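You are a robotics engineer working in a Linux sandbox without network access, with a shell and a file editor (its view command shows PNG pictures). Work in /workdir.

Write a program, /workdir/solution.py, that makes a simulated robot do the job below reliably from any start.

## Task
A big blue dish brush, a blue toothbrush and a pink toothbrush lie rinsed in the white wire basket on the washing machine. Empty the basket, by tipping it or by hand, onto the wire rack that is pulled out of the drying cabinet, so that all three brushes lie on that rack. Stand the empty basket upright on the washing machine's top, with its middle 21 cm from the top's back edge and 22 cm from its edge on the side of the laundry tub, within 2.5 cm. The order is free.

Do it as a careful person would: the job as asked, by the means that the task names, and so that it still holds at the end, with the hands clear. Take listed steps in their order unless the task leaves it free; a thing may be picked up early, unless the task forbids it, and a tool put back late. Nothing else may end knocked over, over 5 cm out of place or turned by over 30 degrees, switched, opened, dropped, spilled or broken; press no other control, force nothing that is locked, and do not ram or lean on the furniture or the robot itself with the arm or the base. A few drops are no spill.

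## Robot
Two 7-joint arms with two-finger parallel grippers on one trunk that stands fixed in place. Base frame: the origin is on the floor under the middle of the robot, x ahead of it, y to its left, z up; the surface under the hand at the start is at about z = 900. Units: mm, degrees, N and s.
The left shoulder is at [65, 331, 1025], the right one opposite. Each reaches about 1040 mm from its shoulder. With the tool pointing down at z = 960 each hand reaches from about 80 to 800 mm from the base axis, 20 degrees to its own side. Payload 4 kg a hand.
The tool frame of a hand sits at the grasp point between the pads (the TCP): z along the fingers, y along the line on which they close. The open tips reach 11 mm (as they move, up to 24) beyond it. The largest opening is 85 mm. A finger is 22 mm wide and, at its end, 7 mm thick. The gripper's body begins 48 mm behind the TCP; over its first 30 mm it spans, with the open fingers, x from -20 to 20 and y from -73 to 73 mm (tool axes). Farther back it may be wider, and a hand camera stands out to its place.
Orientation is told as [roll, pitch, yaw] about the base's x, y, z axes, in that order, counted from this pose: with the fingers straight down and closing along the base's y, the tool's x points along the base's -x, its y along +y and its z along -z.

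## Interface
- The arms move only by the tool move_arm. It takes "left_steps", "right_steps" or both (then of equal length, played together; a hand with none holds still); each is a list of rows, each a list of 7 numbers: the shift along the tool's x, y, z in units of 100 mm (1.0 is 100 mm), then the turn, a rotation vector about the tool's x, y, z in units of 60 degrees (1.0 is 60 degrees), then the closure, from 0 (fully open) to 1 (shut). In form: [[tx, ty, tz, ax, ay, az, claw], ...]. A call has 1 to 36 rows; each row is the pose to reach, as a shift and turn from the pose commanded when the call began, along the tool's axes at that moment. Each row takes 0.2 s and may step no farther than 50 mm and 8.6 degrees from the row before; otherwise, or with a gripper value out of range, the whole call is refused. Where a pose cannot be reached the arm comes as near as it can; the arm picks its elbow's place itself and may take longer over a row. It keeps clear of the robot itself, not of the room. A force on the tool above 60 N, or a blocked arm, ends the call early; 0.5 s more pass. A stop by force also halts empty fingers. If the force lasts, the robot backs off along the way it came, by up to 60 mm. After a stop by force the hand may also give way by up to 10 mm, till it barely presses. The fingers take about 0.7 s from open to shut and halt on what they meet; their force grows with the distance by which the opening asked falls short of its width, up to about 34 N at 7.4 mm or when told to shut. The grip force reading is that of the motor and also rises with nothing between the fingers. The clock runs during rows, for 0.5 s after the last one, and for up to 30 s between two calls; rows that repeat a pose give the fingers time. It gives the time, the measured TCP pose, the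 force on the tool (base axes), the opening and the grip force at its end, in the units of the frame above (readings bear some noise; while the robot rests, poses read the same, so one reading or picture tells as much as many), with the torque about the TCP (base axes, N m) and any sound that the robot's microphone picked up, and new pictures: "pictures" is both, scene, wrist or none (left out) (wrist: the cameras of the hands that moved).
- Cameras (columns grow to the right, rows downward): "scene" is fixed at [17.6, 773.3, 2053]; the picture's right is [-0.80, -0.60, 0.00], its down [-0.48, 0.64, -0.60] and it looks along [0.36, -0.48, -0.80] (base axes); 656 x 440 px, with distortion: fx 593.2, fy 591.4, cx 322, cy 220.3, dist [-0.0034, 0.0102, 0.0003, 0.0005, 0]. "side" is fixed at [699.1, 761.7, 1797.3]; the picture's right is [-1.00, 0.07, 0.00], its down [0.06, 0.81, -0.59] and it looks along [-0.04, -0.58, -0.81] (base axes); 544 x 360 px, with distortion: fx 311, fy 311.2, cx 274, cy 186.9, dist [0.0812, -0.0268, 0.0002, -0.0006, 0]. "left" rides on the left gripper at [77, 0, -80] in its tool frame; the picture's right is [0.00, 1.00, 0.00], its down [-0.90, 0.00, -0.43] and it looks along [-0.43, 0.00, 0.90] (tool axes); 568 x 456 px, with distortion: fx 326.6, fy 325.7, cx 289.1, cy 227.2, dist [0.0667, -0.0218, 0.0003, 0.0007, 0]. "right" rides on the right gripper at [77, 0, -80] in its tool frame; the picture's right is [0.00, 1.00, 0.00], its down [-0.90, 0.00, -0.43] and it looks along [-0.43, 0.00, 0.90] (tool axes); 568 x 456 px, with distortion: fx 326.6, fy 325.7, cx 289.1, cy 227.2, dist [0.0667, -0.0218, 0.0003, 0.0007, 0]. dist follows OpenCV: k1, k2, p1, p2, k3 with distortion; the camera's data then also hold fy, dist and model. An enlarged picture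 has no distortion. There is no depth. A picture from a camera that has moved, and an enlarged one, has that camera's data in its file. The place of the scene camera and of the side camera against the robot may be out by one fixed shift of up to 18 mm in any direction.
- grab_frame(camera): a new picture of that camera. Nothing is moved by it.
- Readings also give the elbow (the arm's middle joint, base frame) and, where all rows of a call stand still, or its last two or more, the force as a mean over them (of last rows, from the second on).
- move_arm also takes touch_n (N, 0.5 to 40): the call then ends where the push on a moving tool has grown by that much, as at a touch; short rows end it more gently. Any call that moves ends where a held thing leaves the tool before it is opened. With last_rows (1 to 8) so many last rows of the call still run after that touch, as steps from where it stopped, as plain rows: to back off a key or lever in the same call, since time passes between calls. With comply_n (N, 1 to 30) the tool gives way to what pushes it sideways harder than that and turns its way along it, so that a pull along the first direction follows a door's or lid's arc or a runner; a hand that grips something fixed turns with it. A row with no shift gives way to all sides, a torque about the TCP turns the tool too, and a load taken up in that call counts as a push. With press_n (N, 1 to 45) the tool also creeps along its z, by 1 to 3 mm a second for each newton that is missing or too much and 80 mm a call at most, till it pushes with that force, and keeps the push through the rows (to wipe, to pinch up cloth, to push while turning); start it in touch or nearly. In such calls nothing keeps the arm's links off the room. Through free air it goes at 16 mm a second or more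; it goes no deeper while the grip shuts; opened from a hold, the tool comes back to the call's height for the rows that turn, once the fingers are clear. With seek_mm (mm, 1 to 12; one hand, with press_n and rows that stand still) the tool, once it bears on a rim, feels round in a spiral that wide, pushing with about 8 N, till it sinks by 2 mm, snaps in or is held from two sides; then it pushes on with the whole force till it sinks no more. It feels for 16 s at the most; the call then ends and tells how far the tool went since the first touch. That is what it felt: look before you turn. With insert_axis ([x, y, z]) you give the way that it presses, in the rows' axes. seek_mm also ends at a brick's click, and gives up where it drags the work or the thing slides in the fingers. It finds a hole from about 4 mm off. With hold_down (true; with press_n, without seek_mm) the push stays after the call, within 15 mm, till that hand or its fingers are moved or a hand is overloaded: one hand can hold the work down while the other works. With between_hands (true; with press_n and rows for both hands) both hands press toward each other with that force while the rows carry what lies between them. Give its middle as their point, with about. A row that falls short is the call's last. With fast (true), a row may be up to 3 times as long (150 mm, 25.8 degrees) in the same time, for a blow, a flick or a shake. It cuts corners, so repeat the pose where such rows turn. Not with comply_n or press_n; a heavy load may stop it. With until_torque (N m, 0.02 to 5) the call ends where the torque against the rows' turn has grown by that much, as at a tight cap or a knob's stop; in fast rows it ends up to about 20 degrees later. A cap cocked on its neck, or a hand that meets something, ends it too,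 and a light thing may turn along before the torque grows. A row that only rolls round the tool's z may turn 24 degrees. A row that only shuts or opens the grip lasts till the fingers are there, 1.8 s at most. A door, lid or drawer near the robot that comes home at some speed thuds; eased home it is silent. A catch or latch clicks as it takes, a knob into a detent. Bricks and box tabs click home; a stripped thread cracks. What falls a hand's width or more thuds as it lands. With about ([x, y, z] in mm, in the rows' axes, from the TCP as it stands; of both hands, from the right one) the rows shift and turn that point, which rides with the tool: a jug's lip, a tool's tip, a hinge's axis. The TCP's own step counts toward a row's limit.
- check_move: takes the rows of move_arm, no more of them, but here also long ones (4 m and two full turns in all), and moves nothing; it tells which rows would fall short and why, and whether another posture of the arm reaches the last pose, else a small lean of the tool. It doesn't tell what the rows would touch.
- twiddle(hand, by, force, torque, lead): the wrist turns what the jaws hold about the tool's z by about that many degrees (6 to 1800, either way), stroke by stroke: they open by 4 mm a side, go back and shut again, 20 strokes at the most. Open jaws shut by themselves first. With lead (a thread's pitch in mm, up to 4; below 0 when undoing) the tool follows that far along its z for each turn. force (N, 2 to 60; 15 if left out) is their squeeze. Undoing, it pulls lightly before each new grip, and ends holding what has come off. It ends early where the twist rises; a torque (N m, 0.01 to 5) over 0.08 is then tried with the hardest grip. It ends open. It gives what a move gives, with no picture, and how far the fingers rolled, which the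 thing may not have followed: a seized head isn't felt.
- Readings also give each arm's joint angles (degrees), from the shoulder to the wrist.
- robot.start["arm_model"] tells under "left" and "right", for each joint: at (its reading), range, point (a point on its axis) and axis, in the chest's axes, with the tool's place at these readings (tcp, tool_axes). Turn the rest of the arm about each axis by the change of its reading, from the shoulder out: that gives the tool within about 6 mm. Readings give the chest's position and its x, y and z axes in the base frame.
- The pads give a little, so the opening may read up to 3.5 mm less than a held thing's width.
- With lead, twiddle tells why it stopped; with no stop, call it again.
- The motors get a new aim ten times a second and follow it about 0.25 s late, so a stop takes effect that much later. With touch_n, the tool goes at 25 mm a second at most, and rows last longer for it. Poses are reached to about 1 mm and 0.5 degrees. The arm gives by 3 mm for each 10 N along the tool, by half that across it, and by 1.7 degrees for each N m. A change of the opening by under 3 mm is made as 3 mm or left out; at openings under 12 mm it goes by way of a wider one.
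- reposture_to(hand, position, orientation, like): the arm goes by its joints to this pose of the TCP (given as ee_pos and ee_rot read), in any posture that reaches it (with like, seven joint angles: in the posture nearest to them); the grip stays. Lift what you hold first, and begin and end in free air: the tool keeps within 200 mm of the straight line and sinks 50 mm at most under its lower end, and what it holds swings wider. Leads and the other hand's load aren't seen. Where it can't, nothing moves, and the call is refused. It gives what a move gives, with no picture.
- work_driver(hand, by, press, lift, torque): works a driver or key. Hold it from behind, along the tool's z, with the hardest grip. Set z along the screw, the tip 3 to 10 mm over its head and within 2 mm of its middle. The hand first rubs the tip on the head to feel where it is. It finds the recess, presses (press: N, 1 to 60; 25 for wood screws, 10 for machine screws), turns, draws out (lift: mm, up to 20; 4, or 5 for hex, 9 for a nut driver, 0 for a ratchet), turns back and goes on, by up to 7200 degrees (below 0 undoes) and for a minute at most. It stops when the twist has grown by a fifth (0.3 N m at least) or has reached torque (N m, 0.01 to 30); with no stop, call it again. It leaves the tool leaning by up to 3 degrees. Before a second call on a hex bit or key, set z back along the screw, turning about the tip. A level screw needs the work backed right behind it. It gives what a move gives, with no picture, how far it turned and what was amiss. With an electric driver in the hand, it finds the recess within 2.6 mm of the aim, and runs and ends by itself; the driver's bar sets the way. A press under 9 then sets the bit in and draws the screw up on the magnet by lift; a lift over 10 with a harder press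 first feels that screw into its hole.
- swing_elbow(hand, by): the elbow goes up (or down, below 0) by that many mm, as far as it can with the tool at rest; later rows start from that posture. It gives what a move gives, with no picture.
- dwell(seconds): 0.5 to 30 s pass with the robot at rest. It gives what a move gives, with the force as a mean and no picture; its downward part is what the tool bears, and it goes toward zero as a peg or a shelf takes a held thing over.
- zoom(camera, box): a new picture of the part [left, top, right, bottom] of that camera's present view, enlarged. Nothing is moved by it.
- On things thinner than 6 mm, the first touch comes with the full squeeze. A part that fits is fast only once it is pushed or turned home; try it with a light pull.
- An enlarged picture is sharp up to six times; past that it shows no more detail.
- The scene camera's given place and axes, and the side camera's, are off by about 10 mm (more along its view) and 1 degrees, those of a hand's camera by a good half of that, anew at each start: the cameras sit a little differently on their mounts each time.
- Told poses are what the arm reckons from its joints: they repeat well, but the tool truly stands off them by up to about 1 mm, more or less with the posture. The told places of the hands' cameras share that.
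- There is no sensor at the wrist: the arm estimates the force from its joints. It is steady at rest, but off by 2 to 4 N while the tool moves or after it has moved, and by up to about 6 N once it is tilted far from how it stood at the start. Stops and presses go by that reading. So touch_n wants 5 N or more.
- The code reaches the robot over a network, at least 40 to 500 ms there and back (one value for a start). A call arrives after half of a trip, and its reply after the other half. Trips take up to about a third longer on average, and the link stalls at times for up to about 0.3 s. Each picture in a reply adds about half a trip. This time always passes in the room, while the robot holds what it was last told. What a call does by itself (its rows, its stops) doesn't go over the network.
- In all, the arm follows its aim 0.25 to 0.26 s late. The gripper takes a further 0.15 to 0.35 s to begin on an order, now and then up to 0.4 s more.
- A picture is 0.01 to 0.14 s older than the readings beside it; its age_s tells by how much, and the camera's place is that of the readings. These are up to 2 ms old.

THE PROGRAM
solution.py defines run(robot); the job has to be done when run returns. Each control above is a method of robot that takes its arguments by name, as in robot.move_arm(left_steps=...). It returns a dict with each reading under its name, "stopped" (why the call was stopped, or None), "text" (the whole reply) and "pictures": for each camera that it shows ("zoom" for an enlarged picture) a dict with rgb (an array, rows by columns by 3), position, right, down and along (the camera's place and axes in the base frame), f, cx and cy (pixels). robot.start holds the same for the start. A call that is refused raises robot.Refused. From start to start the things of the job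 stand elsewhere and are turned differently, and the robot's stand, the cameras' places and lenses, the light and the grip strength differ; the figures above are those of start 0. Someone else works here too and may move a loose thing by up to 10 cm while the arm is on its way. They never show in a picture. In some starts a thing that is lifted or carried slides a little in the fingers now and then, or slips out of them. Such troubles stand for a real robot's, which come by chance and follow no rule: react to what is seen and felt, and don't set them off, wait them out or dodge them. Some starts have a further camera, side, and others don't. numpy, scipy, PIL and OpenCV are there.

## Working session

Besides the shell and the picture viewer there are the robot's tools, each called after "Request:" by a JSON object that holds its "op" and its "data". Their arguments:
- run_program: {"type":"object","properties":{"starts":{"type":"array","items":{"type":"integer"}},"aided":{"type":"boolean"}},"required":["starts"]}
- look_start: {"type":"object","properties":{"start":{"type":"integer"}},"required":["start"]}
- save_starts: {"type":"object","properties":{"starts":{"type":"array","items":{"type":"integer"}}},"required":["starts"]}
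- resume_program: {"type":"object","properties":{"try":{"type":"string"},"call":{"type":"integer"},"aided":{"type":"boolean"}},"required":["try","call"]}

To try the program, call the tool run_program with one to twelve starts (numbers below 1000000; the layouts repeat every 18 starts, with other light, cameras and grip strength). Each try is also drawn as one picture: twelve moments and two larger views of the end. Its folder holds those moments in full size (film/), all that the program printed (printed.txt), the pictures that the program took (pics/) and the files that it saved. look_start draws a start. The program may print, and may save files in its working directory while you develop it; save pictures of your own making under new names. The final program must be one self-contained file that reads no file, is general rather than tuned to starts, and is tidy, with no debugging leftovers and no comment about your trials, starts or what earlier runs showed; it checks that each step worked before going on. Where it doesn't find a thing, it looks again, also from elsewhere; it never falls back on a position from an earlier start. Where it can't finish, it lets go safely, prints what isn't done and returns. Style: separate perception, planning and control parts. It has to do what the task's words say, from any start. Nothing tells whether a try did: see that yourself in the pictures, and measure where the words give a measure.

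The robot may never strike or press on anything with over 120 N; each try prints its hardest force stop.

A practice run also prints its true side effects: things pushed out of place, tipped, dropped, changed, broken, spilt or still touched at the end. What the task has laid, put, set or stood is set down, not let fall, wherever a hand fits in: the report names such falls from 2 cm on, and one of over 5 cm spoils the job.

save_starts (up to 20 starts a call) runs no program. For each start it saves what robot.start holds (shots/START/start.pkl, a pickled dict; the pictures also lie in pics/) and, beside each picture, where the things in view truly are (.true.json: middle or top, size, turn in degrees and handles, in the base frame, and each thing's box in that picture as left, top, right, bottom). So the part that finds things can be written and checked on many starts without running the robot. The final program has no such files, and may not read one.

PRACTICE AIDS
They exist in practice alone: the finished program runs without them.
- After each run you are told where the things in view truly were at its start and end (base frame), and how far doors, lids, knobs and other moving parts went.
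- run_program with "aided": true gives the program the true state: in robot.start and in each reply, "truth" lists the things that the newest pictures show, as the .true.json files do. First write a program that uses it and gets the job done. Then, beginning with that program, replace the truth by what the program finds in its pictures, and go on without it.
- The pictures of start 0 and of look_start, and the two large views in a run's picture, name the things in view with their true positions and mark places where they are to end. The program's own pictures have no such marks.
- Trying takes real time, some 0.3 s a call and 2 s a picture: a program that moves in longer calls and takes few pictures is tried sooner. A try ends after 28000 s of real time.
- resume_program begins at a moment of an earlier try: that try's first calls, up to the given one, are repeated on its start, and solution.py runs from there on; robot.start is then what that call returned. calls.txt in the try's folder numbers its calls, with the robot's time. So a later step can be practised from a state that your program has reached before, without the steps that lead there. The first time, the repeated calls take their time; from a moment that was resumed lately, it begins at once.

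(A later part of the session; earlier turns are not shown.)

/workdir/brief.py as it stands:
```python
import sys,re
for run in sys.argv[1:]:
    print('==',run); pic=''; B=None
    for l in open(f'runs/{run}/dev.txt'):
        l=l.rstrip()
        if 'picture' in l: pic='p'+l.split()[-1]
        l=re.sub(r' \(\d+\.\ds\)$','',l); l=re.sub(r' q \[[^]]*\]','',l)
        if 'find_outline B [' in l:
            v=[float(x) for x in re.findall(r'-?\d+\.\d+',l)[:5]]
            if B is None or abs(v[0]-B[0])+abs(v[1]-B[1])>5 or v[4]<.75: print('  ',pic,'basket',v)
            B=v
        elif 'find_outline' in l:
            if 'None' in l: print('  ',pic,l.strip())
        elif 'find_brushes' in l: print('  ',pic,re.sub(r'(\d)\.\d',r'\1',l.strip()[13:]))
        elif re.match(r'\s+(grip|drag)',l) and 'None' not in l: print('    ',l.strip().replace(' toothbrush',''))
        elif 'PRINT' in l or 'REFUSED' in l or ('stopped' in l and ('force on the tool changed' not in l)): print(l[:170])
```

Request:
{"op": "run_program", "data": {"starts": [24,25,26,27,28,29,30,31,32,33,34,35]}}

```text
start 24: the program ran to its end; ended at 252 s after 101 calls; force stops 0; side effects: none; picture: runs/017_start24/film.png
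truly, at the start (base frame, mm): dish brush middle [713.0, 388.0, 876.0], turned 0.0 degrees; top of the middle drying rack top [420.0, -285.0, 900.0], turned -90.0 degrees; toothbrush middle [683.0, 323.0, 864.0], turned 0.0 degrees; toothbrush middle [753.0, 348.0, 864.0], turned 0.0 degrees; freezer basket middle [713.0, 353.0, 935.0], turned -90.0 degrees; washing machine top top [775.0, 300.0, 850.0], turned -90.0 degrees; middle drying rack middle [420.0, -285.0, 896.0], slid to 360.0 (shut 0.0, open 360.0); washing machine start button middle [494.0, 45.0, 760.0], slid to -0.0 (shut 0.0, open 2.0); washing machine power button middle [494.0, 150.0, 760.0], slid to -0.0 (shut 0.0, open 2.0); washing machine program dial middle [486.0, 305.0, 776.0], turned to 0.0 degrees (shut 0.0, open 315.0)
truly, at the end (base frame, mm): dish brush middle [249.0, -215.0, 920.0], turned -89.0 degrees; top of the middle drying rack top [420.0, -285.0, 900.0], turned -90.0 degrees; toothbrush middle [320.0, -245.0, 908.0], turned -91.0 degrees; toothbrush middle [375.0, -246.0, 908.0], turned -91.0 degrees; freezer basket middle [835.0, 377.0, 935.0], turned -90.0 degrees; washing machine top top [775.0, 300.0, 850.0], turned -90.0 degrees; middle drying rack middle [420.0, -285.0, 896.0], slid to 360.0 (shut 0.0, open 360.0)
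truly, parts that move: middle drying rack slides from 0 (shut) to 360 (open) mm: 360 at the start, 360 to 360 on the way, 360 at the end; washing machine start button slides from 0 (shut) to 2 (open) mm: -0 at the start, -0 to -0 on the way, -0 at the end; washing machine power button slides from 0 (shut) to 2 (open) mm: -0 at the start, -0 to -0 on the way, -0 at the end; washing machine program dial turns from 0 (shut) to 315 (open) degrees: 0 at the start, 0 to 0 on the way, 0 at the end; drying cabinet door turns from 0 (shut) to 86 (open) degrees: 86 at the start, 86 to 86 on the way, 86 at the end; washing machine soap drawer slides from 0 (shut) to 200 (open) mm: 0 at the start, 0 to 0 on the way, 0 at the end; washing machine drum turns from 0 (shut) to 120 (open) degrees: 0 at the start, 0 to 0 on the way, 0 at the end; cold tap turns from 0 (shut) to 85 (open) degrees: 0 at the start, 0 to 0 on the way, 0 at the end
Trying again: what the hand held has left the fingers.
Done.

start 25: the program ran to its end; ended at 293 s after 123 calls; force stops 0; side effects: none; picture: runs/017_start25/film.png
truly, at the start (base frame, mm): dish brush middle [762.0, 422.0, 876.0], turned 0.0 degrees; top of the middle drying rack top [420.0, -235.0, 900.0], turned -90.0 degrees; toothbrush middle [732.0, 357.0, 864.0], turned 0.0 degrees; toothbrush middle [802.0, 382.0, 864.0], turned 0.0 degrees; freezer basket middle [762.0, 387.0, 935.0], turned -90.0 degrees; washing machine top top [775.0, 350.0, 850.0], turned -90.0 degrees; middle drying rack middle [420.0, -235.0, 896.0], slid to 360.0 (shut 0.0, open 360.0); washing machine start button middle [494.0, 95.0, 760.0], slid to -0.0 (shut 0.0, open 2.0); washing machine program dial middle [486.0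, 355.0, 776.0], turned to 0.0 degrees (shut 0.0, open 315.0); washing machine power button middle [494.0, 200.0, 760.0], slid to -0.0 (shut 0.0, open 2.0)
truly, at the end (base frame, mm): dish brush middle [280.0, -189.0, 913.0], turned -82.0 degrees; top of the middle drying rack top [420.0, -235.0, 900.0], turned -90.0 degrees; toothbrush middle [219.0, -199.0, 908.0], turned -90.0 degrees; toothbrush middle [371.0, -194.0, 908.0], turned -90.0 degrees; freezer basket middle [842.0, 430.0, 935.0], turned -90.0 degrees; washing machine top top [775.0, 350.0, 850.0], turned -90.0 degrees; middle drying rack middle [420.0, -235.0, 896.0], slid to 360.0 (shut 0.0, open 360.0)
truly, parts that move: middle drying rack slides from 0 (shut) to 360 (open) mm: 360 at the start, 360 to 360 on the way, 360 at the end; washing machine start button slides from 0 (shut) to 2 (open) mm: -0 at the start, -0 to -0 on the way, -0 at the end; washing machine program dial turns from 0 (shut) to 315 (open) degrees: 0 at the start, 0 to 0 on the way, 0 at the end; washing machine power button slides from 0 (shut) to 2 (open) mm: -0 at the start, -0 to -0 on the way, -0 at the end; drying cabinet door turns from 0 (shut) to 86 (open) degrees: 86 at the start, 86 to 86 on the way, 86 at the end; washing machine soap drawer slides from 0 (shut) to 200 (open) mm: 0 at the start, 0 to 0 on the way, 0 at the end
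Trying again: what the hand held has left the fingers.
Trying again: the pink toothbrush is no longer where it was seen.
Done.

start 26: the program ran to its end; ended at 228 s after 87 calls; force stops 0; side effects: none; picture: runs/017_start26/film.png
truly, at the start (base frame, mm): dish brush middle [761.0, 309.0, 876.0], turned 0.0 degrees; top of the middle drying rack top [420.0, -235.0, 900.0], turned -90.0 degrees; toothbrush middle [731.0, 244.0, 864.0], turned 0.0 degrees; toothbrush middle [801.0, 269.0, 864.0], turned 0.0 degrees; freezer basket middle [761.0, 274.0, 935.0], turned -90.0 degrees; washing machine top top [775.0, 350.0, 850.0], turned -90.0 degrees; middle drying rack middle [420.0, -235.0, 896.0], slid to 360.0 (shut 0.0, open 360.0); washing machine program dial middle [486.0, 355.0, 776.0], turned to 0.0 degrees (shut 0.0, open 315.0)
truly, at the end (base frame, mm): dish brush middle [250.0, -167.0, 920.0], turned -89.0 degrees; top of the middle drying rack top [420.0, -235.0, 900.0], turned -90.0 degrees; toothbrush middle [319.0, -199.0, 908.0], turned -90.0 degrees; toothbrush middle [378.0, -196.0, 908.0], turned -91.0 degrees; freezer basket middle [837.0, 426.0, 935.0], turned -90.0 degrees; washing machine top top [775.0, 350.0, 850.0], turned -90.0 degrees; middle drying rack middle [420.0, -235.0, 896.0], slid to 360.0 (shut 0.0, open 360.0)
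truly, parts that move: middle drying rack slides from 0 (shut) to 360 (open) mm: 360 at the start, 360 to 360 on the way, 360 at the end; washing machine program dial turns from 0 (shut) to 315 (open) degrees: 0 at the start, 0 to 0 on the way, 0 at the end; washing machine start button slides from 0 (shut) to 2 (open) mm: -0 at the start, -0 to -0 on the way, -0 at the end; drying cabinet door turns from 0 (shut) to 86 (open) degrees: 86 at the start, 86 to 86 on the way, 86 at the end; washing machine soap drawer slides from 0 (shut) to 200 (open) mm: 0 at the start, 0 to 0 on the way, 0 at the end; washing machine power button slides from 0 (shut) to 2 (open) mm: -0 at the start, -0 to -0 on the way, -0 at the end
Done.

start 27: the program ran to its end; ended at 226 s after 97 calls; force stops 0; side effects: none; picture: runs/017_start27/film.png
truly, at the start (base frame, mm): dish brush middle [652.0, 261.0, 876.0], turned 0.0 degrees; top of the middle drying rack top [420.0, -235.0, 900.0], turned -90.0 degrees; toothbrush middle [622.0, 196.0, 864.0], turned 0.0 degrees; toothbrush middle [692.0, 221.0, 864.0], turned 0.0 degrees; freezer basket middle [652.0, 226.0, 935.0], turned -90.0 degrees; washing machine top top [775.0, 350.0, 850.0], turned -90.0 degrees; middle drying rack middle [420.0, -235.0, 896.0], slid to 360.0 (shut 0.0, open 360.0); washing machine program dial middle [486.0, 355.0, 776.0], turned to 0.0 degrees (shut 0.0, open 315.0); washing machine start button middle [494.0, 95.0, 760.0], slid to -0.0 (shut 0.0, open 2.0); washing machine soap drawer middle [577.0, 535.0, 770.0], slid to 0.0 (shut 0.0, open 200.0); washing machine power button middle [494.0, 200.0, 760.0], slid to -0.0 (shut 0.0, open 2.0); top drying rack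 middle [780.0, -235.0, 1296.0], slid to 0.0 (shut 0.0, open 360.0)
truly, at the end (base frame, mm): dish brush middle [253.0, -166.0, 920.0], turned -88.0 degrees; top of the middle drying rack top [420.0, -235.0, 900.0], turned -90.0 degrees; toothbrush middle [325.0, -198.0, 908.0], turned -90.0 degrees; toothbrush middle [381.0, -198.0, 908.0], turned -91.0 degrees; freezer basket middle [835.0, 423.0, 935.0], turned -90.0 degrees; washing machine top top [775.0, 350.0, 850.0], turned -90.0 degrees; folded hand towel middle [970.0, 585.0, 1407.0], turned -90.0 degrees; washing machine soap drawer middle [577.0, 535.0, 770.0], slid to 0.0 (shut 0.0, open 200.0); laundry tablet middle [907.0, 309.0, 1389.0], turned -78.0 degrees; laundry tablet middle [1010.0, 309.0, 1389.0], turned -101.0 degrees; laundry tablet middle [899.0, 223.0, 1389.0], turned -85.0 degrees
truly, parts that move: middle drying rack slides from 0 (shut) to 360 (open) mm: 360 at the start, 360 to 360 on the way, 360 at the end; washing machine program dial turns from 0 (shut) to 315 (open) degrees: 0 at the start, 0 to 0 on the way, 0 at the end; washing machine start button slides from 0 (shut) to 2 (open) mm: -0 at the start, -0 to -0 on the way, -0 at the end; washing machine soap drawer slides from 0 (shut) to 200 (open) mm: 0 at the start, 0 to 0 on the way, 0 at the end; washing machine power button slides from 0 (shut) to 2 (open) mm: -0 at the start, -0 to -0 on the way, -0 at the end; top drying rack slides from 0 (shut) to 360 (open) mm: 0 at the start, 0 to 0 on the way, 0 at the end; drying cabinet door turns from 0 (shut) to 86 (open) degrees: 86 at the start, 86 to 86 on the way, 86 at the end
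Trying again: the hand fell short by 205 mm and 13 degrees.
Getting clear: the hand fell short by 90 mm and 0 degrees.
Trying again: the hand fell short by 200 mm and 13 degrees.
Getting clear: the hand fell short by 84 mm and 0 degrees.
Trying again: the hand fell short by 194 mm and 13 degrees.
Getting clear: the hand fell short by 75 mm and 0 degrees.
Trying again: the hand fell short by 189 mm and 13 degrees.
Getting clear: the hand fell short by 68 mm and 0 degrees.
Trying again: the hand fell short by 184 mm and 13 degrees.
Getting clear: the hand fell short by 62 mm and 0 degrees.
Trying again: the hand fell short by 179 mm and 13 degrees.
Getting clear: the hand fell short by 55 mm and 0 degrees.
Giving up: the hand fell short by 815 mm and 90 degrees.
Getting clear: the hand fell short by 48 mm and 0 degrees.
Not done: the basket is not at its place.

start 28: the program ran to its end; ended at 298 s after 111 calls; force stops 0; side effects: none; picture: runs/017_start28/film.png
truly, at the start (base frame, mm): dish brush middle [739.0, 200.0, 876.0], turned 0.0 degrees; top of the middle drying rack top [420.0, -235.0, 900.0], turned -90.0 degrees; toothbrush middle [709.0, 135.0, 864.0], turned 0.0 degrees; toothbrush middle [779.0, 160.0, 864.0], turned 0.0 degrees; freezer basket middle [739.0, 165.0, 935.0], turned -90.0 degrees; washing machine top top [775.0, 350.0, 850.0], turned -90.0 degrees; middle drying rack middle [420.0, -235.0, 896.0], slid to 360.0 (shut 0.0, open 360.0); washing machine program dial middle [486.0, 355.0, 776.0], turned to 0.0 degrees (shut 0.0, open 315.0); washing machine power button middle [494.0, 200.0, 760.0], slid to -0.0 (shut 0.0, open 2.0); washing machine start button middle [494.0, 95.0, 760.0], slid to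 -0.0 (shut 0.0, open 2.0)
truly, at the end (base frame, mm): dish brush middle [251.0, -168.0, 920.0], turned -90.0 degrees; top of the middle drying rack top [420.0, -235.0, 900.0], turned -90.0 degrees; toothbrush middle [320.0, -200.0, 908.0], turned -89.0 degrees; toothbrush middle [374.0, -198.0, 908.0], turned -90.0 degrees; freezer basket middle [837.0, 424.0, 935.0], turned -90.0 degrees; washing machine top top [775.0, 350.0, 850.0], turned -90.0 degrees; folded hand towel middle [970.0, 585.0, 1407.0], turned -90.0 degrees; washing machine soap drawer middle [577.0, 535.0, 770.0], slid to 0.0 (shut 0.0, open 200.0); laundry tablet middle [907.0, 309.0, 1389.0], turned -78.0 degrees; laundry tablet middle [1010.0, 309.0, 1389.0], turned -101.0 degrees; laundry tablet middle [899.0, 223.0, 1389.0], turned -85.0 degrees
truly, parts that move: middle drying rack slides from 0 (shut) to 360 (open) mm: 360 at the start, 360 to 360 on the way, 360 at the end; washing machine program dial turns from 0 (shut) to 315 (open) degrees: 0 at the start, 0 to 0 on the way, 0 at the end; washing machine power button slides from 0 (shut) to 2 (open) mm: -0 at the start, -0 to -0 on the way, -0 at the end; washing machine start button slides from 0 (shut) to 2 (open) mm: -0 at the start, -0 to -0 on the way, -0 at the end; drying cabinet door turns from 0 (shut) to 86 (open) degrees: 86 at the start, 86 to 86 on the way, 86 at the end; washing machine soap drawer slides from 0 (shut) to 200 (open) mm: 0 at the start, 0 to 0 on the way, 0 at the end; top drying rack slides from 0 (shut) to 360 (open) mm: 0 at the start, 0 to 0 on the way, 0 at the end
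Trying again: what the hand held has left the fingers.
Trying again: the hand fell short by 204 mm and 13 degrees.
Getting clear: the hand fell short by 87 mm and 0 degrees.
Trying again: the hand fell short by 198 mm and 13 degrees.
Getting clear: the hand fell short by 80 mm and 0 degrees.
Trying again: the hand fell short by 193 mm and 13 degrees.
Getting clear: the hand fell short by 74 mm and 0 degrees.
Trying again: the hand fell short by 189 mm and 13 degrees.
Getting clear: the hand fell short by 68 mm and 0 degrees.
Trying again: the hand fell short by 183 mm and 13 degrees.
Getting clear: the hand fell short by 60 mm and 0 degrees.
Trying again: the hand fell short by 178 mm and 13 degrees.
Getting clear: the hand fell short by 52 mm and 0 degrees.
Giving up: the hand fell short by 815 mm and 90 degrees.
Getting clear: the hand fell short by 46 mm and 0 degrees.
Not done: the basket is not at its place.

start 29: the program ran to its end; ended at 262 s after 101 calls; force stops 0; side effects: none; picture: runs/017_start29/film.png
truly, at the start (base frame, mm): dish brush middle [652.0, 270.0, 876.0], turned 0.0 degrees; top of the middle drying rack top [420.0, -285.0, 900.0], turned -90.0 degrees; toothbrush middle [622.0, 205.0, 864.0], turned 0.0 degrees; toothbrush middle [692.0, 230.0, 864.0], turned 0.0 degrees; freezer basket middle [652.0, 235.0, 935.0], turned -90.0 degrees; washing machine top top [775.0, 300.0, 850.0], turned -90.0 degrees; middle drying rack middle [420.0, -285.0, 896.0], slid to 360.0 (shut 0.0, open 360.0); washing machine start button middle [494.0, 45.0, 760.0], slid to -0.0 (shut 0.0, open 2.0); washing machine program dial middle [486.0, 305.0, 776.0], turned to 0.0 degrees (shut 0.0, open 315.0); washing machine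 power button middle [494.0, 150.0, 760.0], slid to -0.0 (shut 0.0, open 2.0)
truly, at the end (base frame, mm): dish brush middle [252.0, -216.0, 920.0], turned -88.0 degrees; top of the middle drying rack top [420.0, -285.0, 900.0], turned -90.0 degrees; toothbrush middle [319.0, -248.0, 908.0], turned -90.0 degrees; toothbrush middle [374.0, -248.0, 908.0], turned -91.0 degrees; freezer basket middle [837.0, 379.0, 935.0], turned -90.0 degrees; washing machine top top [775.0, 300.0, 850.0], turned -90.0 degrees; middle drying rack middle [420.0, -285.0, 896.0], slid to 360.0 (shut 0.0, open 360.0)
truly, parts that move: middle drying rack slides from 0 (shut) to 360 (open) mm: 360 at the start, 360 to 360 on the way, 360 at the end; washing machine start button slides from 0 (shut) to 2 (open) mm: -0 at the start, -0 to -0 on the way, -0 at the end; washing machine program dial turns from 0 (shut) to 315 (open) degrees: 0 at the start, 0 to 0 on the way, 0 at the end; washing machine power button slides from 0 (shut) to 2 (open) mm: -0 at the start, -0 to -0 on the way, -0 at the end; drying cabinet door turns from 0 (shut) to 86 (open) degrees: 86 at the start, 86 to 86 on the way, 86 at the end; washing machine soap drawer slides from 0 (shut) to 200 (open) mm: 0 at the start, 0 to 0 on the way, 0 at the end; washing machine door turns from 0 (shut) to 130 (open) degrees: 0 at the start, 0 to 0 on the way, 0 at the end
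Trying again: the fingers shut to 0 mm at the blue toothbrush.
Done.

start 30: the program ran to its end; ended at 259 s after 101 calls; force stops 0; side effects: none; picture: runs/017_start30/film.png
truly, at the start (base frame, mm): dish brush middle [674.0, 345.0, 876.0], turned 0.0 degrees; top of the middle drying rack top [420.0, -285.0, 900.0], turned -90.0 degrees; toothbrush middle [644.0, 280.0, 864.0], turned 0.0 degrees; toothbrush middle [714.0, 305.0, 864.0], turned 0.0 degrees; freezer basket middle [674.0, 310.0, 935.0], turned -90.0 degrees; washing machine top top [775.0, 300.0, 850.0], turned -90.0 degrees; middle drying rack middle [420.0, -285.0, 896.0], slid to 360.0 (shut 0.0, open 360.0); washing machine start button middle [494.0, 45.0, 760.0], slid to -0.0 (shut 0.0, open 2.0); washing machine power button middle [494.0, 150.0, 760.0], slid to -0.0 (shut 0.0, open 2.0); washing machine program dial middle [486.0, 305.0, 776.0], turned to 0.0 degrees (shut 0.0, open 315.0)
truly, at the end (base frame, mm): dish brush middle [245.0, -219.0, 920.0], turned -91.0 degrees; top of the middle drying rack top [420.0, -285.0, 900.0], turned -90.0 degrees; toothbrush middle [318.0, -252.0, 908.0], turned -90.0 degrees; toothbrush middle [368.0, -249.0, 908.0], turned -91.0 degrees; freezer basket middle [836.0, 376.0, 935.0], turned -90.0 degrees; washing machine top top [775.0, 300.0, 850.0], turned -90.0 degrees; middle drying rack middle [420.0, -285.0, 896.0], slid to 360.0 (shut 0.0, open 360.0)
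truly, parts that move: middle drying rack slides from 0 (shut) to 360 (open) mm: 360 at the start, 360 to 360 on the way, 360 at the end; washing machine start button slides from 0 (shut) to 2 (open) mm: -0 at the start, -0 to -0 on the way, -0 at the end; washing machine power button slides from 0 (shut) to 2 (open) mm: -0 at the start, -0 to -0 on the way, -0 at the end; washing machine program dial turns from 0 (shut) to 315 (open) degrees: 0 at the start, 0 to 0 on the way, 0 at the end; drying cabinet door turns from 0 (shut) to 86 (open) degrees: 86 at the start, 86 to 86 on the way, 86 at the end; washing machine soap drawer slides from 0 (shut) to 200 (open) mm: 0 at the start, 0 to 0 on the way, 0 at the end; washing machine drum turns from 0 (shut) to 120 (open) degrees: 0 at the start, 0 to 0 on the way, 0 at the end; cold tap turns from 0 (shut) to 85 (open) degrees: 0 at the start, 0 to 0 on the way, 0 at the end
Trying again: what the hand held has left the fingers.
Done.

start 31: the program ran to its end; ended at 269 s after 101 calls; force stops 0; side effects: none; picture: runs/017_start31/film.png
truly, at the start (base frame, mm): dish brush middle [651.0, 412.0, 876.0], turned 0.0 degrees; top of the middle drying rack top [420.0, -235.0, 900.0], turned -90.0 degrees; toothbrush middle [621.0, 347.0, 864.0], turned 0.0 degrees; toothbrush middle [691.0, 372.0, 864.0], turned 0.0 degrees; freezer basket middle [651.0, 377.0, 935.0], turned -90.0 degrees; washing machine top top [775.0, 350.0, 850.0], turned -90.0 degrees; middle drying rack middle [420.0, -235.0, 896.0], slid to 360.0 (shut 0.0, open 360.0); washing machine program dial middle [486.0, 355.0, 776.0], turned to 0.0 degrees (shut 0.0, open 315.0); washing machine start button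 middle [494.0, 95.0, 760.0], slid to -0.0 (shut 0.0, open 2.0); washing machine soap drawer middle [577.0, 536.0, 770.0], slid to 0.0 (shut 0.0, open 200.0); washing machine power button middle [494.0, 200.0, 760.0], slid to -0.0 (shut 0.0, open 2.0)
truly, at the end (base frame, mm): dish brush middle [252.0, -168.0, 920.0], turned -89.0 degrees; top of the middle drying rack top [420.0, -235.0, 900.0], turned -90.0 degrees; toothbrush middle [318.0, -195.0, 908.0], turned -90.0 degrees; toothbrush middle [370.0, -198.0, 908.0], turned -90.0 degrees; freezer basket middle [838.0, 425.0, 935.0], turned -90.0 degrees; washing machine top top [775.0, 350.0, 850.0], turned -90.0 degrees; middle drying rack middle [420.0, -235.0, 896.0], slid to 360.0 (shut 0.0, open 360.0)
truly, parts that move: middle drying rack slides from 0 (shut) to 360 (open) mm: 360 at the start, 360 to 360 on the way, 360 at the end; washing machine program dial turns from 0 (shut) to 315 (open) degrees: 0 at the start, 0 to 0 on the way, 0 at the end; washing machine start button slides from 0 (shut) to 2 (open) mm: -0 at the start, -0 to -0 on the way, -0 at the end; washing machine soap drawer slides from 0 (shut) to 200 (open) mm: 0 at the start, 0 to 0 on the way, 0 at the end; washing machine power button slides from 0 (shut) to 2 (open) mm: -0 at the start, -0 to -0 on the way, -0 at the end; drying cabinet door turns from 0 (shut) to 86 (open) degrees: 86 at the start, 86 to 86 on the way, 86 at the end; washing machine door turns from 0 (shut) to 130 (open) degrees: 0 at the start, 0 to 0 on the way, 0 at the end
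Trying again: what the hand held has left the fingers.
Done.

start 32: the program ran to its end; ended at 225 s after 87 calls; force stops 0; side effects: none; picture: runs/017_start32/film.png
truly, at the start (base frame, mm): dish brush middle [743.0, 432.0, 876.0], turned 0.0 degrees; top of the middle drying rack top [470.0, -285.0, 900.0], turned -90.0 degrees; toothbrush middle [713.0, 367.0, 864.0], turned 0.0 degrees; toothbrush middle [783.0, 392.0, 864.0], turned 0.0 degrees; freezer basket middle [743.0, 397.0, 935.0], turned -90.0 degrees; washing machine top top [825.0, 300.0, 850.0], turned -90.0 degrees; middle drying rack middle [470.0, -285.0, 896.0], slid to 360.0 (shut 0.0, open 360.0); washing machine start button middle [544.0, 45.0, 760.0], slid to -0.0 (shut 0.0, open 2.0); washing machine program dial middle [536.0, 305.0, 776.0], turned to 0.0 degrees (shut 0.0, open 315.0); washing machine soap drawer middle [627.0, 485.0, 770.0], slid to 0.0 (shut 0.0, open 200.0); washing machine power button middle [544.0, 150.0, 760.0], slid to -0.0 (shut 0.0, open 2.0)
truly, at the end (base frame, mm): dish brush middle [305.0, -213.0, 920.0], turned -89.0 degrees; top of the middle drying rack top [470.0, -285.0, 900.0], turned -90.0 degrees; toothbrush middle [376.0, -242.0, 908.0], turned -90.0 degrees; toothbrush middle [430.0, -244.0, 908.0], turned -90.0 degrees; freezer basket middle [887.0, 375.0, 935.0], turned -90.0 degrees; washing machine top top [825.0, 300.0, 850.0], turned -90.0 degrees; middle drying rack middle [470.0, -285.0, 896.0], slid to 360.0 (shut 0.0, open 360.0)
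truly, parts that move: middle drying rack slides from 0 (shut) to 360 (open) mm: 360 at the start, 360 to 360 on the way, 360 at the end; washing machine start button slides from 0 (shut) to 2 (open) mm: -0 at the start, -0 to -0 on the way, -0 at the end; washing machine program dial turns from 0 (shut) to 315 (open) degrees: 0 at the start, 0 to 0 on the way, 0 at the end; washing machine soap drawer slides from 0 (shut) to 200 (open) mm: 0 at the start, 0 to 0 on the way, 0 at the end; washing machine power button slides from 0 (shut) to 2 (open) mm: -0 at the start, -0 to -0 on the way, -0 at the end; drying cabinet door turns from 0 (shut) to 86 (open) degrees: 86 at the start, 86 to 86 on the way, 86 at the end
Done.

start 33: the program ran to its end; ended at 219 s after 87 calls; force stops 0; side effects: none; picture: runs/017_start33/film.png
truly, at the start (base frame, mm): dish brush middle [698.0, 339.0, 876.0], turned 0.0 degrees; top of the middle drying rack top [420.0, -235.0, 900.0], turned -90.0 degrees; toothbrush middle [668.0, 274.0, 864.0], turned 0.0 degrees; toothbrush middle [738.0, 299.0, 864.0], turned 0.0 degrees; freezer basket middle [698.0, 304.0, 935.0], turned -90.0 degrees; washing machine top top [775.0, 350.0, 850.0], turned -90.0 degrees; middle drying rack middle [420.0, -235.0, 896.0], slid to 360.0 (shut 0.0, open 360.0); washing machine start button middle [494.0, 95.0, 760.0], slid to -0.0 (shut 0.0, open 2.0); washing machine power button middle [494.0, 200.0, 760.0], slid to -0.0 (shut 0.0, open 2.0); washing machine program dial middle [486.0, 355.0, 776.0], turned to 0.0 degrees (shut 0.0, open 315.0)
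truly, at the end (base frame, mm): dish brush middle [249.0, -167.0, 920.0], turned -89.0 degrees; top of the middle drying rack top [420.0, -235.0, 900.0], turned -90.0 degrees; toothbrush middle [319.0, -200.0, 908.0], turned -89.0 degrees; toothbrush middle [370.0, -198.0, 908.0], turned -91.0 degrees; freezer basket middle [838.0, 427.0, 935.0], turned -90.0 degrees; washing machine top top [775.0, 350.0, 850.0], turned -90.0 degrees; middle drying rack middle [420.0, -235.0, 896.0], slid to 360.0 (shut 0.0, open 360.0)
truly, parts that move: middle drying rack slides from 0 (shut) to 360 (open) mm: 360 at the start, 360 to 360 on the way, 360 at the end; washing machine start button slides from 0 (shut) to 2 (open) mm: -0 at the start, -0 to -0 on the way, -0 at the end; washing machine power button slides from 0 (shut) to 2 (open) mm: -0 at the start, -0 to -0 on the way, -0 at the end; washing machine program dial turns from 0 (shut) to 315 (open) degrees: 0 at the start, 0 to 0 on the way, 0 at the end; drying cabinet door turns from 0 (shut) to 86 (open) degrees: 86 at the start, 86 to 86 on the way, 86 at the end; washing machine soap drawer slides from 0 (shut) to 200 (open) mm: 0 at the start, 0 to 0 on the way, 0 at the end; washing machine drum turns from 0 (shut) to 120 (open) degrees: 0 at the start, 0 to 0 on the way, 0 at the end
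Done.

start 34: the program ran to its end; ended at 284 s after 117 calls; force stops 0; side effects: none; picture: runs/017_start34/film.png
truly, at the start (base frame, mm): dish brush middle [701.0, 220.0, 876.0], turned 0.0 degrees; top of the middle drying rack top [470.0, -235.0, 900.0], turned -90.0 degrees; toothbrush middle [671.0, 155.0, 864.0], turned 0.0 degrees; toothbrush middle [741.0, 180.0, 864.0], turned 0.0 degrees; freezer basket middle [701.0, 185.0, 935.0], turned -90.0 degrees; washing machine top top [825.0, 350.0, 850.0], turned -90.0 degrees; middle drying rack middle [470.0, -235.0, 896.0], slid to 360.0 (shut 0.0, open 360.0); washing machine program dial middle [536.0, 355.0, 776.0], turned to 0.0 degrees (shut 0.0, open 315.0); washing machine power button middle [544.0, 200.0, 760.0], slid to -0.0 (shut 0.0, open 2.0)
truly, at the end (base frame, mm): dish brush middle [299.0, -169.0, 920.0], turned -89.0 degrees; top of the middle drying rack top [470.0, -235.0, 900.0], turned -90.0 degrees; toothbrush middle [362.0, -202.0, 908.0], turned -91.0 degrees; toothbrush middle [421.0, -200.0, 908.0], turned -89.0 degrees; freezer basket middle [870.0, 401.0, 935.0], turned -90.0 degrees; washing machine top top [825.0, 350.0, 850.0], turned -90.0 degrees; washing machine soap drawer middle [627.0, 535.0, 770.0], slid to 0.0 (shut 0.0, open 200.0); laundry tablet middle [957.0, 309.0, 1389.0], turned -78.0 degrees; folded hand towel middle [1020.0, 585.0, 1407.0], turned -90.0 degrees; laundry tablet middle [1060.0, 309.0, 1389.0], turned -101.0 degrees; laundry tablet middle [949.0, 223.0, 1389.0], turned -85.0 degrees; washing machine program dial middle [536.0, 355.0, 776.0], turned to 0.0 degrees (shut 0.0, open 315.0)
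truly, parts that move: middle drying rack slides from 0 (shut) to 360 (open) mm: 360 at the start, 359.9 to 360 on the way, 359.9 at the end; washing machine program dial turns from 0 (shut) to 315 (open) degrees: 0 at the start, 0 to 0 on the way, 0 at the end; washing machine power button slides from 0 (shut) to 2 (open) mm: -0 at the start, -0 to -0 on the way, -0 at the end; washing machine start button slides from 0 (shut) to 2 (open) mm: -0 at the start, -0 to -0 on the way, -0 at the end; drying cabinet door turns from 0 (shut) to 86 (open) degrees: 86 at the start, 86 to 86 on the way, 86 at the end; washing machine soap drawer slides from 0 (shut) to 200 (open) mm: 0 at the start, 0 to 0 on the way, 0 at the end; top drying rack slides from 0 (shut) to 360 (open) mm: 0 at the start, 0 to 0 on the way, 0 at the end; cold tap turns from 0 (shut) to 85 (open) degrees: 0 at the start, 0 to 0 on the way, 0 at the end
Trying again: the pink toothbrush is no longer where it was seen.
Trying again: the hand fell short by 30 mm and 0 degrees.
Getting clear: the hand fell short by 104 mm and 1 degrees.
Trying again: the hand fell short by 406 mm and 13 degrees.
Getting clear: the hand fell short by 95 mm and 1 degrees.
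Trying again: the hand fell short by 402 mm and 13 degrees.
Getting clear: the hand fell short by 88 mm and 1 degrees.
Trying again: the hand fell short by 398 mm and 14 degrees.
Getting clear: the hand fell short by 80 mm and 1 degrees.
Trying again: the hand fell short by 395 mm and 14 degrees.
Getting clear: the hand fell short by 73 mm and 0 degrees.
Trying again: the hand fell short by 393 mm and 14 degrees.
Getting clear: the hand fell short by 67 mm and 0 degrees.
Trying again: the hand fell short by 388 mm and 14 degrees.
Getting clear: the hand fell short by 59 mm and 0 degrees.
Giving up: the hand fell short by 787 mm and 90 degrees.
Getting clear: the hand fell short by 53 mm and 0 degrees.
Not done: the basket is not at its place.

start 35: the program ran to its end; ended at 2517 s after 741 calls; force stops 0; side effects: chest freezer basket tipped; chest freezer basket on the floor; toothbrush mug toothbrush1 on the floor; picture: runs/017_start35/film.png
truly, at the start (base frame, mm): dish brush middle [673.0, 376.0, 876.0], turned 0.0 degrees; top of the middle drying rack top [420.0, -235.0, 900.0], turned -90.0 degrees; toothbrush middle [643.0, 311.0, 864.0], turned 0.0 degrees; toothbrush middle [713.0, 336.0, 864.0], turned 0.0 degrees; freezer basket middle [673.0, 341.0, 935.0], turned -90.0 degrees; washing machine top top [775.0, 350.0, 850.0], turned -90.0 degrees; middle drying rack middle [420.0, -235.0, 896.0], slid to 360.0 (shut 0.0, open 360.0); washing machine program dial middle [486.0, 355.0, 776.0], turned to 0.0 degrees (shut 0.0, open 315.0); washing machine soap drawer middle [577.0, 535.0, 770.0], slid to 0.0 (shut 0.0, open 200.0); washing machine start button middle [494.0, 95.0, 760.0], slid to -0.0 (shut 0.0, open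 2.0); washing machine power button middle [494.0, 200.0, 760.0], slid to -0.0 (shut 0.0, open 2.0)
truly, at the end (base frame, mm): dish brush middle [252.0, -166.0, 920.0], turned -91.0 degrees; top of the middle drying rack top [420.0, -235.0, 900.0], turned -90.0 degrees; toothbrush middle [317.0, -90.0, 905.0], turned 91.0 degrees; toothbrush middle [134.0, 288.0, 7.0], turned -138.0 degrees; freezer basket middle [308.0, 439.0, 103.0], turned 172.0 degrees; washing machine top top [775.0, 350.0, 850.0], turned -90.0 degrees; middle drying rack middle [420.0, -235.0, 896.0], slid to 360.0 (shut 0.0, open 360.0)
truly, parts that move: middle drying rack slides from 0 (shut) to 360 (open) mm: 360 at the start, 360 to 360 on the way, 360 at the end; washing machine program dial turns from 0 (shut) to 315 (open) degrees: 0 at the start, 0 to 0 on the way, 0 at the end; washing machine soap drawer slides from 0 (shut) to 200 (open) mm: 0 at the start, 0 to 0 on the way, 0 at the end; washing machine start button slides from 0 (shut) to 2 (open) mm: -0 at the start, -0 to -0 on the way, -0 at the end; washing machine power button slides from 0 (shut) to 2 (open) mm: -0 at the start, -0 to -0 on the way, -0 at the end; drying cabinet door turns from 0 (shut) to 86 (open) degrees: 86 at the start, 86 to 86 on the way, 86 at the end
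et was not found.
Trying again: the basket was not found.
Trying again: the basket was not found.
Trying again: the basket was not found.
Trying again: the basket was not found.
Trying again: the basket was not found.
Trying again: the basket was not found.
Trying again: the basket was not found.
Trying again: the basket was not found.
Trying again: the basket was not found.
Trying again: the basket was not found.
Trying again: the basket was not found.
Trying again: the basket was not found.
Trying again: the basket was not found.
Trying again: the basket was not found.
Trying again: the basket was not found.
Trying again: the basket was not found.
Trying again: the basket was not found.
Trying again: the basket was not found.
Trying again: the basket was not found.
Trying again: the basket was not found.
Trying again: the basket was not found.
Trying again: the basket was not found.
Trying again: the basket was not found.
Trying again: the basket was not found.
Trying again: the basket was not found.
Trying again: the basket was not found.
Trying again: the basket was not found.
Trying again: the basket was not found.
Trying again: the basket was not found.
Trying again: the basket was not found.
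Trying again: the basket was not found.
Trying again: the basket was not found.
Trying again: the basket was not found.
Trying again: the basket was not found.
Trying again: the basket was not found.
Trying again: the basket was not found.
Trying again: the basket was not found.
Trying again: the basket was not found.
Trying again: the basket was not found.
Trying again: the basket was not found.
Trying again: the basket was not found.
Trying again: the basket was not found.
Trying again: the basket was not found.
Trying again: the basket was not found.
Trying again: the basket was not found.
Trying again: the basket was not found.
Trying again: the basket was not found.
Trying again: the basket was not found.
Trying again: the basket was not found.
Trying again: the basket was not found.
Trying again: the basket was not found.
Trying again: the basket was not found.
Trying again: the basket was not found.
Trying again: the basket was not found.
Trying again: the basket was not found.
Trying again: the basket was not found.
Trying again: the basket was not found.
Trying again: the basket was not found.
Trying again: the basket was not found.
Not done: the pink toothbrush is not on the rack; the blue toothbrush is not on the rack; the basket is not at its place.
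```

```bash
cd /workdir
grep -n -m1 -B9 -A6 'PRINT Trying again: the hand fell' runs/017_start27/dev.txt | cut -c1-200; echo; grep -n -m1 -B7 -A5 'PRINT Trying again: the hand fell' runs/017_start34/dev.txt | cut -c1-200; echo; python3 brief.py 017_start35 | head -40
```

```text
103-77 picture 20
104-    find_outline B [653.2, 225.0, 853.5] 1.2 s0.88 v0.45 [2.7, -0.3, 6.6, 0.4, 0.4, -0.1] (1.2s)
105-78 move 2 T t 199.6 [643.4, 324.4, 992.0] [0.3, 37.8, -178.8] w 42.3 F [-1.6, -0.3, 2.2] q [-147.0, -26.0, -131.0, 106.0, -56.0, 27.0, 49.0] 
106-79 move 1  t 201.2 [643.7, 323.9, 992.2] [0.3, 37.8, -178.8] w 3.8 F [-0.7, 0.2, 1.1] q [-147.0, -26.0, -131.0, 106.0, -56.0, 27.0, 49.0] 
107-80 move 21  t 206.9 [828.0, 527.0, 1005.6] [-0.2, 38.2, 179.7] w 3.8 F [-1.9, -0.5, -2.5] q [-175.0, -64.0, -97.0, 55.0, -95.0, 75.0, 53.0] 
108-81 move 1 T t 207.8 [828.9, 524.9, 1000.3] [0.2, 38.0, 180.0] w 3.8 F [-1.3, 0.3, -2.2] q [-175.0, -64.0, -97.0, 55.0, -95.0, 75.0, 53.0] 
109-82 move 14 T t 210.7 [828.7, 525.1, 993.0] [0.7, 38.0, -179.7] w 3.8 F [-1.6, 0.5, -1.1] q [-175.0, -65.0, -98.0, 56.0, -95.0, 75.0, 53.0] stopped in row 11 (left hand): the force on the tool chan
110-83 move 1  t 212.7 [828.8, 525.2, 993.1] [0.7, 38.1, -179.7] w 42.0 F [-1.4, -0.7, 0.8] q [-175.0, -65.0, -98.0, 56.0, -95.0, 75.0, 53.0] 
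111-84 move 7  t 214.2 [828.8, 523.7, 1016.1] [0.0, 38.0, 179.9] w 85.0 F [-1.8, -0.7, 1.2] q [-175.0, -66.0, -89.0, 54.0, -100.0, 80.0, 50.0] 
112:PRINT Trying again: the hand fell short by 205 mm and 13 degrees.
113-85 move 3  t 215.2 [829.0, 523.2, 1020.3] [0.0, 38.0, 179.9] w 85.0 F [-1.7, 0.1, 1.4] q [-175.0, -66.0, -89.0, 53.0, -100.0, 80.0, 50.0] 
114-PRINT Getting clear: the hand fell short by 90 mm and 0 degrees.
115-86 move 7  t 216.1 [829.2, 522.9, 1023.6] [0.0, 38.0, 179.9] w 85.0 F [-1.1, 0.1, 1.1] q [-175.0, -66.0, -89.0, 53.0, -100.0, 80.0, 50.0] 
116-PRINT Trying again: the hand fell short by 200 mm and 13 degrees.
117-87 move 3  t 217.7 [829.1, 520.7, 1026.4] [0.0, 38.0, 179.9] w 85.0 F [-1.5, -0.8, 1.4] q [-175.0, -66.0, -89.0, 52.0, -100.0, 80.0, 49.0] 
118-PRINT Getting clear: the hand fell short by 84 mm and 0 degrees.

133-94 move 4  t 249.6 [694.1, 286.6, 1109.3] [-0.1, 37.8, -179.5] w 42.4 F [0.1, -0.1, 0.4] q [-139.0, -29.0, -118.0, 82.0, -42.0, 49.0, 26.0] 
134-95 move 2  t 250.7 [694.0, 287.8, 1053.0] [0.3, 38.3, -178.6] w 42.4 F [0.5, 1.1, 0.9] q [-141.0, -31.0, -123.0, 90.0, -47.0, 39.0, 32.0] 
135-96 picture 26
136-    find_outline B [703.3, 186.8, 851.9] 1.0 s0.93 v0.47 [-2.1, -4.5, -3.4, 0.1, 0.7, -0.2] (0.9s)
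137-97 move 2 T t 255.2 [693.5, 287.2, 991.2] [-0.2, 37.9, -179.4] w 42.4 F [0.2, 0.4, 1.3] q [-144.0, -33.0, -129.0, 96.0, -55.0, 32.0, 41.0] 
138-98 move 1  t 257.2 [693.6, 286.9, 991.5] [-0.2, 37.9, -179.5] w 4.0 F [-0.4, 0.6, 1.5] q [-144.0, -33.0, -129.0, 96.0, -55.0, 32.0, 41.0] 
139-99 move 24  t 263.1 [860.4, 502.2, 1005.8] [0.0, 38.1, -179.6] w 4.0 F [-0.2, 0.0, -6.6] q [-175.0, -69.0, -88.0, 47.0, -101.0, 78.0, 44.0] 
140:PRINT Trying again: the hand fell short by 30 mm and 0 degrees.
141-100 move 1 T t 264.1 [859.5, 501.4, 999.8] [0.0, 38.1, -179.5] w 4.0 F [1.2, 0.2, -4.4] q [-175.0, -69.0, -89.0, 48.0, -102.0, 77.0, 44.0] 
142-101 move 14 T t 267.5 [859.9, 502.7, 990.7] [0.7, 38.1, -179.6] w 4.0 F [1.0, 0.7, -2.2] q [-175.0, -70.0, -89.0, 49.0, -102.0, 77.0, 46.0] stopped in row 14 (left hand): the force on the tool cha
143-102 move 1  t 269.1 [859.9, 502.2, 990.9] [-0.2, 38.3, 179.8] w 42.0 F [0.5, 2.1, 0.2] q [-175.0, -70.0, -89.0, 49.0, -102.0, 77.0, 46.0] 
144-103 move 3  t 270.0 [860.6, 502.0, 1006.0] [-0.2, 38.2, 179.8] w 42.0 F [0.5, 0.7, 1.3] q [-176.0, -69.0, -89.0, 47.0, -101.0, 77.0, 44.0] 
145-PRINT Getting clear: the hand fell short by 104 mm and 1 degrees.

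== 017_start35
   p4 basket [672.8, 343.7, 852.3, 0.1, 0.78]
   p5 dish [673, 376, 856] 0 | pink [611, 312, 856] 1 | blue [681, 337, 856] 0
     grip dish brush [678.7, 376.3, 881.0] z[-0.0, 0.1, -0.99] face 0 merit 8.3
24 move 28  t 72.3 [678.4, 377.7, 1052.6] [-5.8, 1.1, -179.6] w 0.0 F [0.0, 1.5, -1.9] stopped in row 5 (left hand): the held thing left the tool;
PRINT Trying again: what the hand held has left the fingers.
   p8 dish [636, 389, 856] 6 | pink [610, 315, 856] 1 | blue [683, 340, 856] 1
     grip dish brush [642.0, 387.7, 884.2] z[-0.03, 0.26, -0.97] face 6 merit 6.0
   p11 dish [246, -165, 901] -93
   p12 pink [610, 315, 856] 1 | blue [683, 340, 856] 1
     grip pink [600.3, 316.7, 880.4] z[0.0, -0.05, -1.0] face 1 merit 6.9
   p15 dish [251, -165, 901] -91 | pink [317, -121, 901] 91
   p16 find_outline B None
   p17 find_outline B None
   p18 find_outline B None
   p19 find_outline B None
   p20 find_outline B None
PRINT Trying again: the basket was not found.
   p21 find_outline B None
   p22 find_outline B None
   p23 find_outline B None
   p24 find_outline B None
   p25 find_outline B None
PRINT Trying again: the basket was not found.
   p26 find_outline B None
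   p27 find_outline B None
   p28 find_outline B None
   p29 find_outline B None
   p30 find_outline B None
PRINT Trying again: the basket was not found.
   p31 find_outline B None
   p32 find_outline B None
   p33 find_outline B None
   p34 find_outline B None
   p35 find_outline B None
PRINT Trying again: the basket was not found.
   p36 find_outline B None
   p37 find_outline B None
   p38 find_outline B None
   p39 find_outline B NoneException ignored on flushing sys.stdout:
BrokenPipeError: [Errno 32] Broken pipe
```

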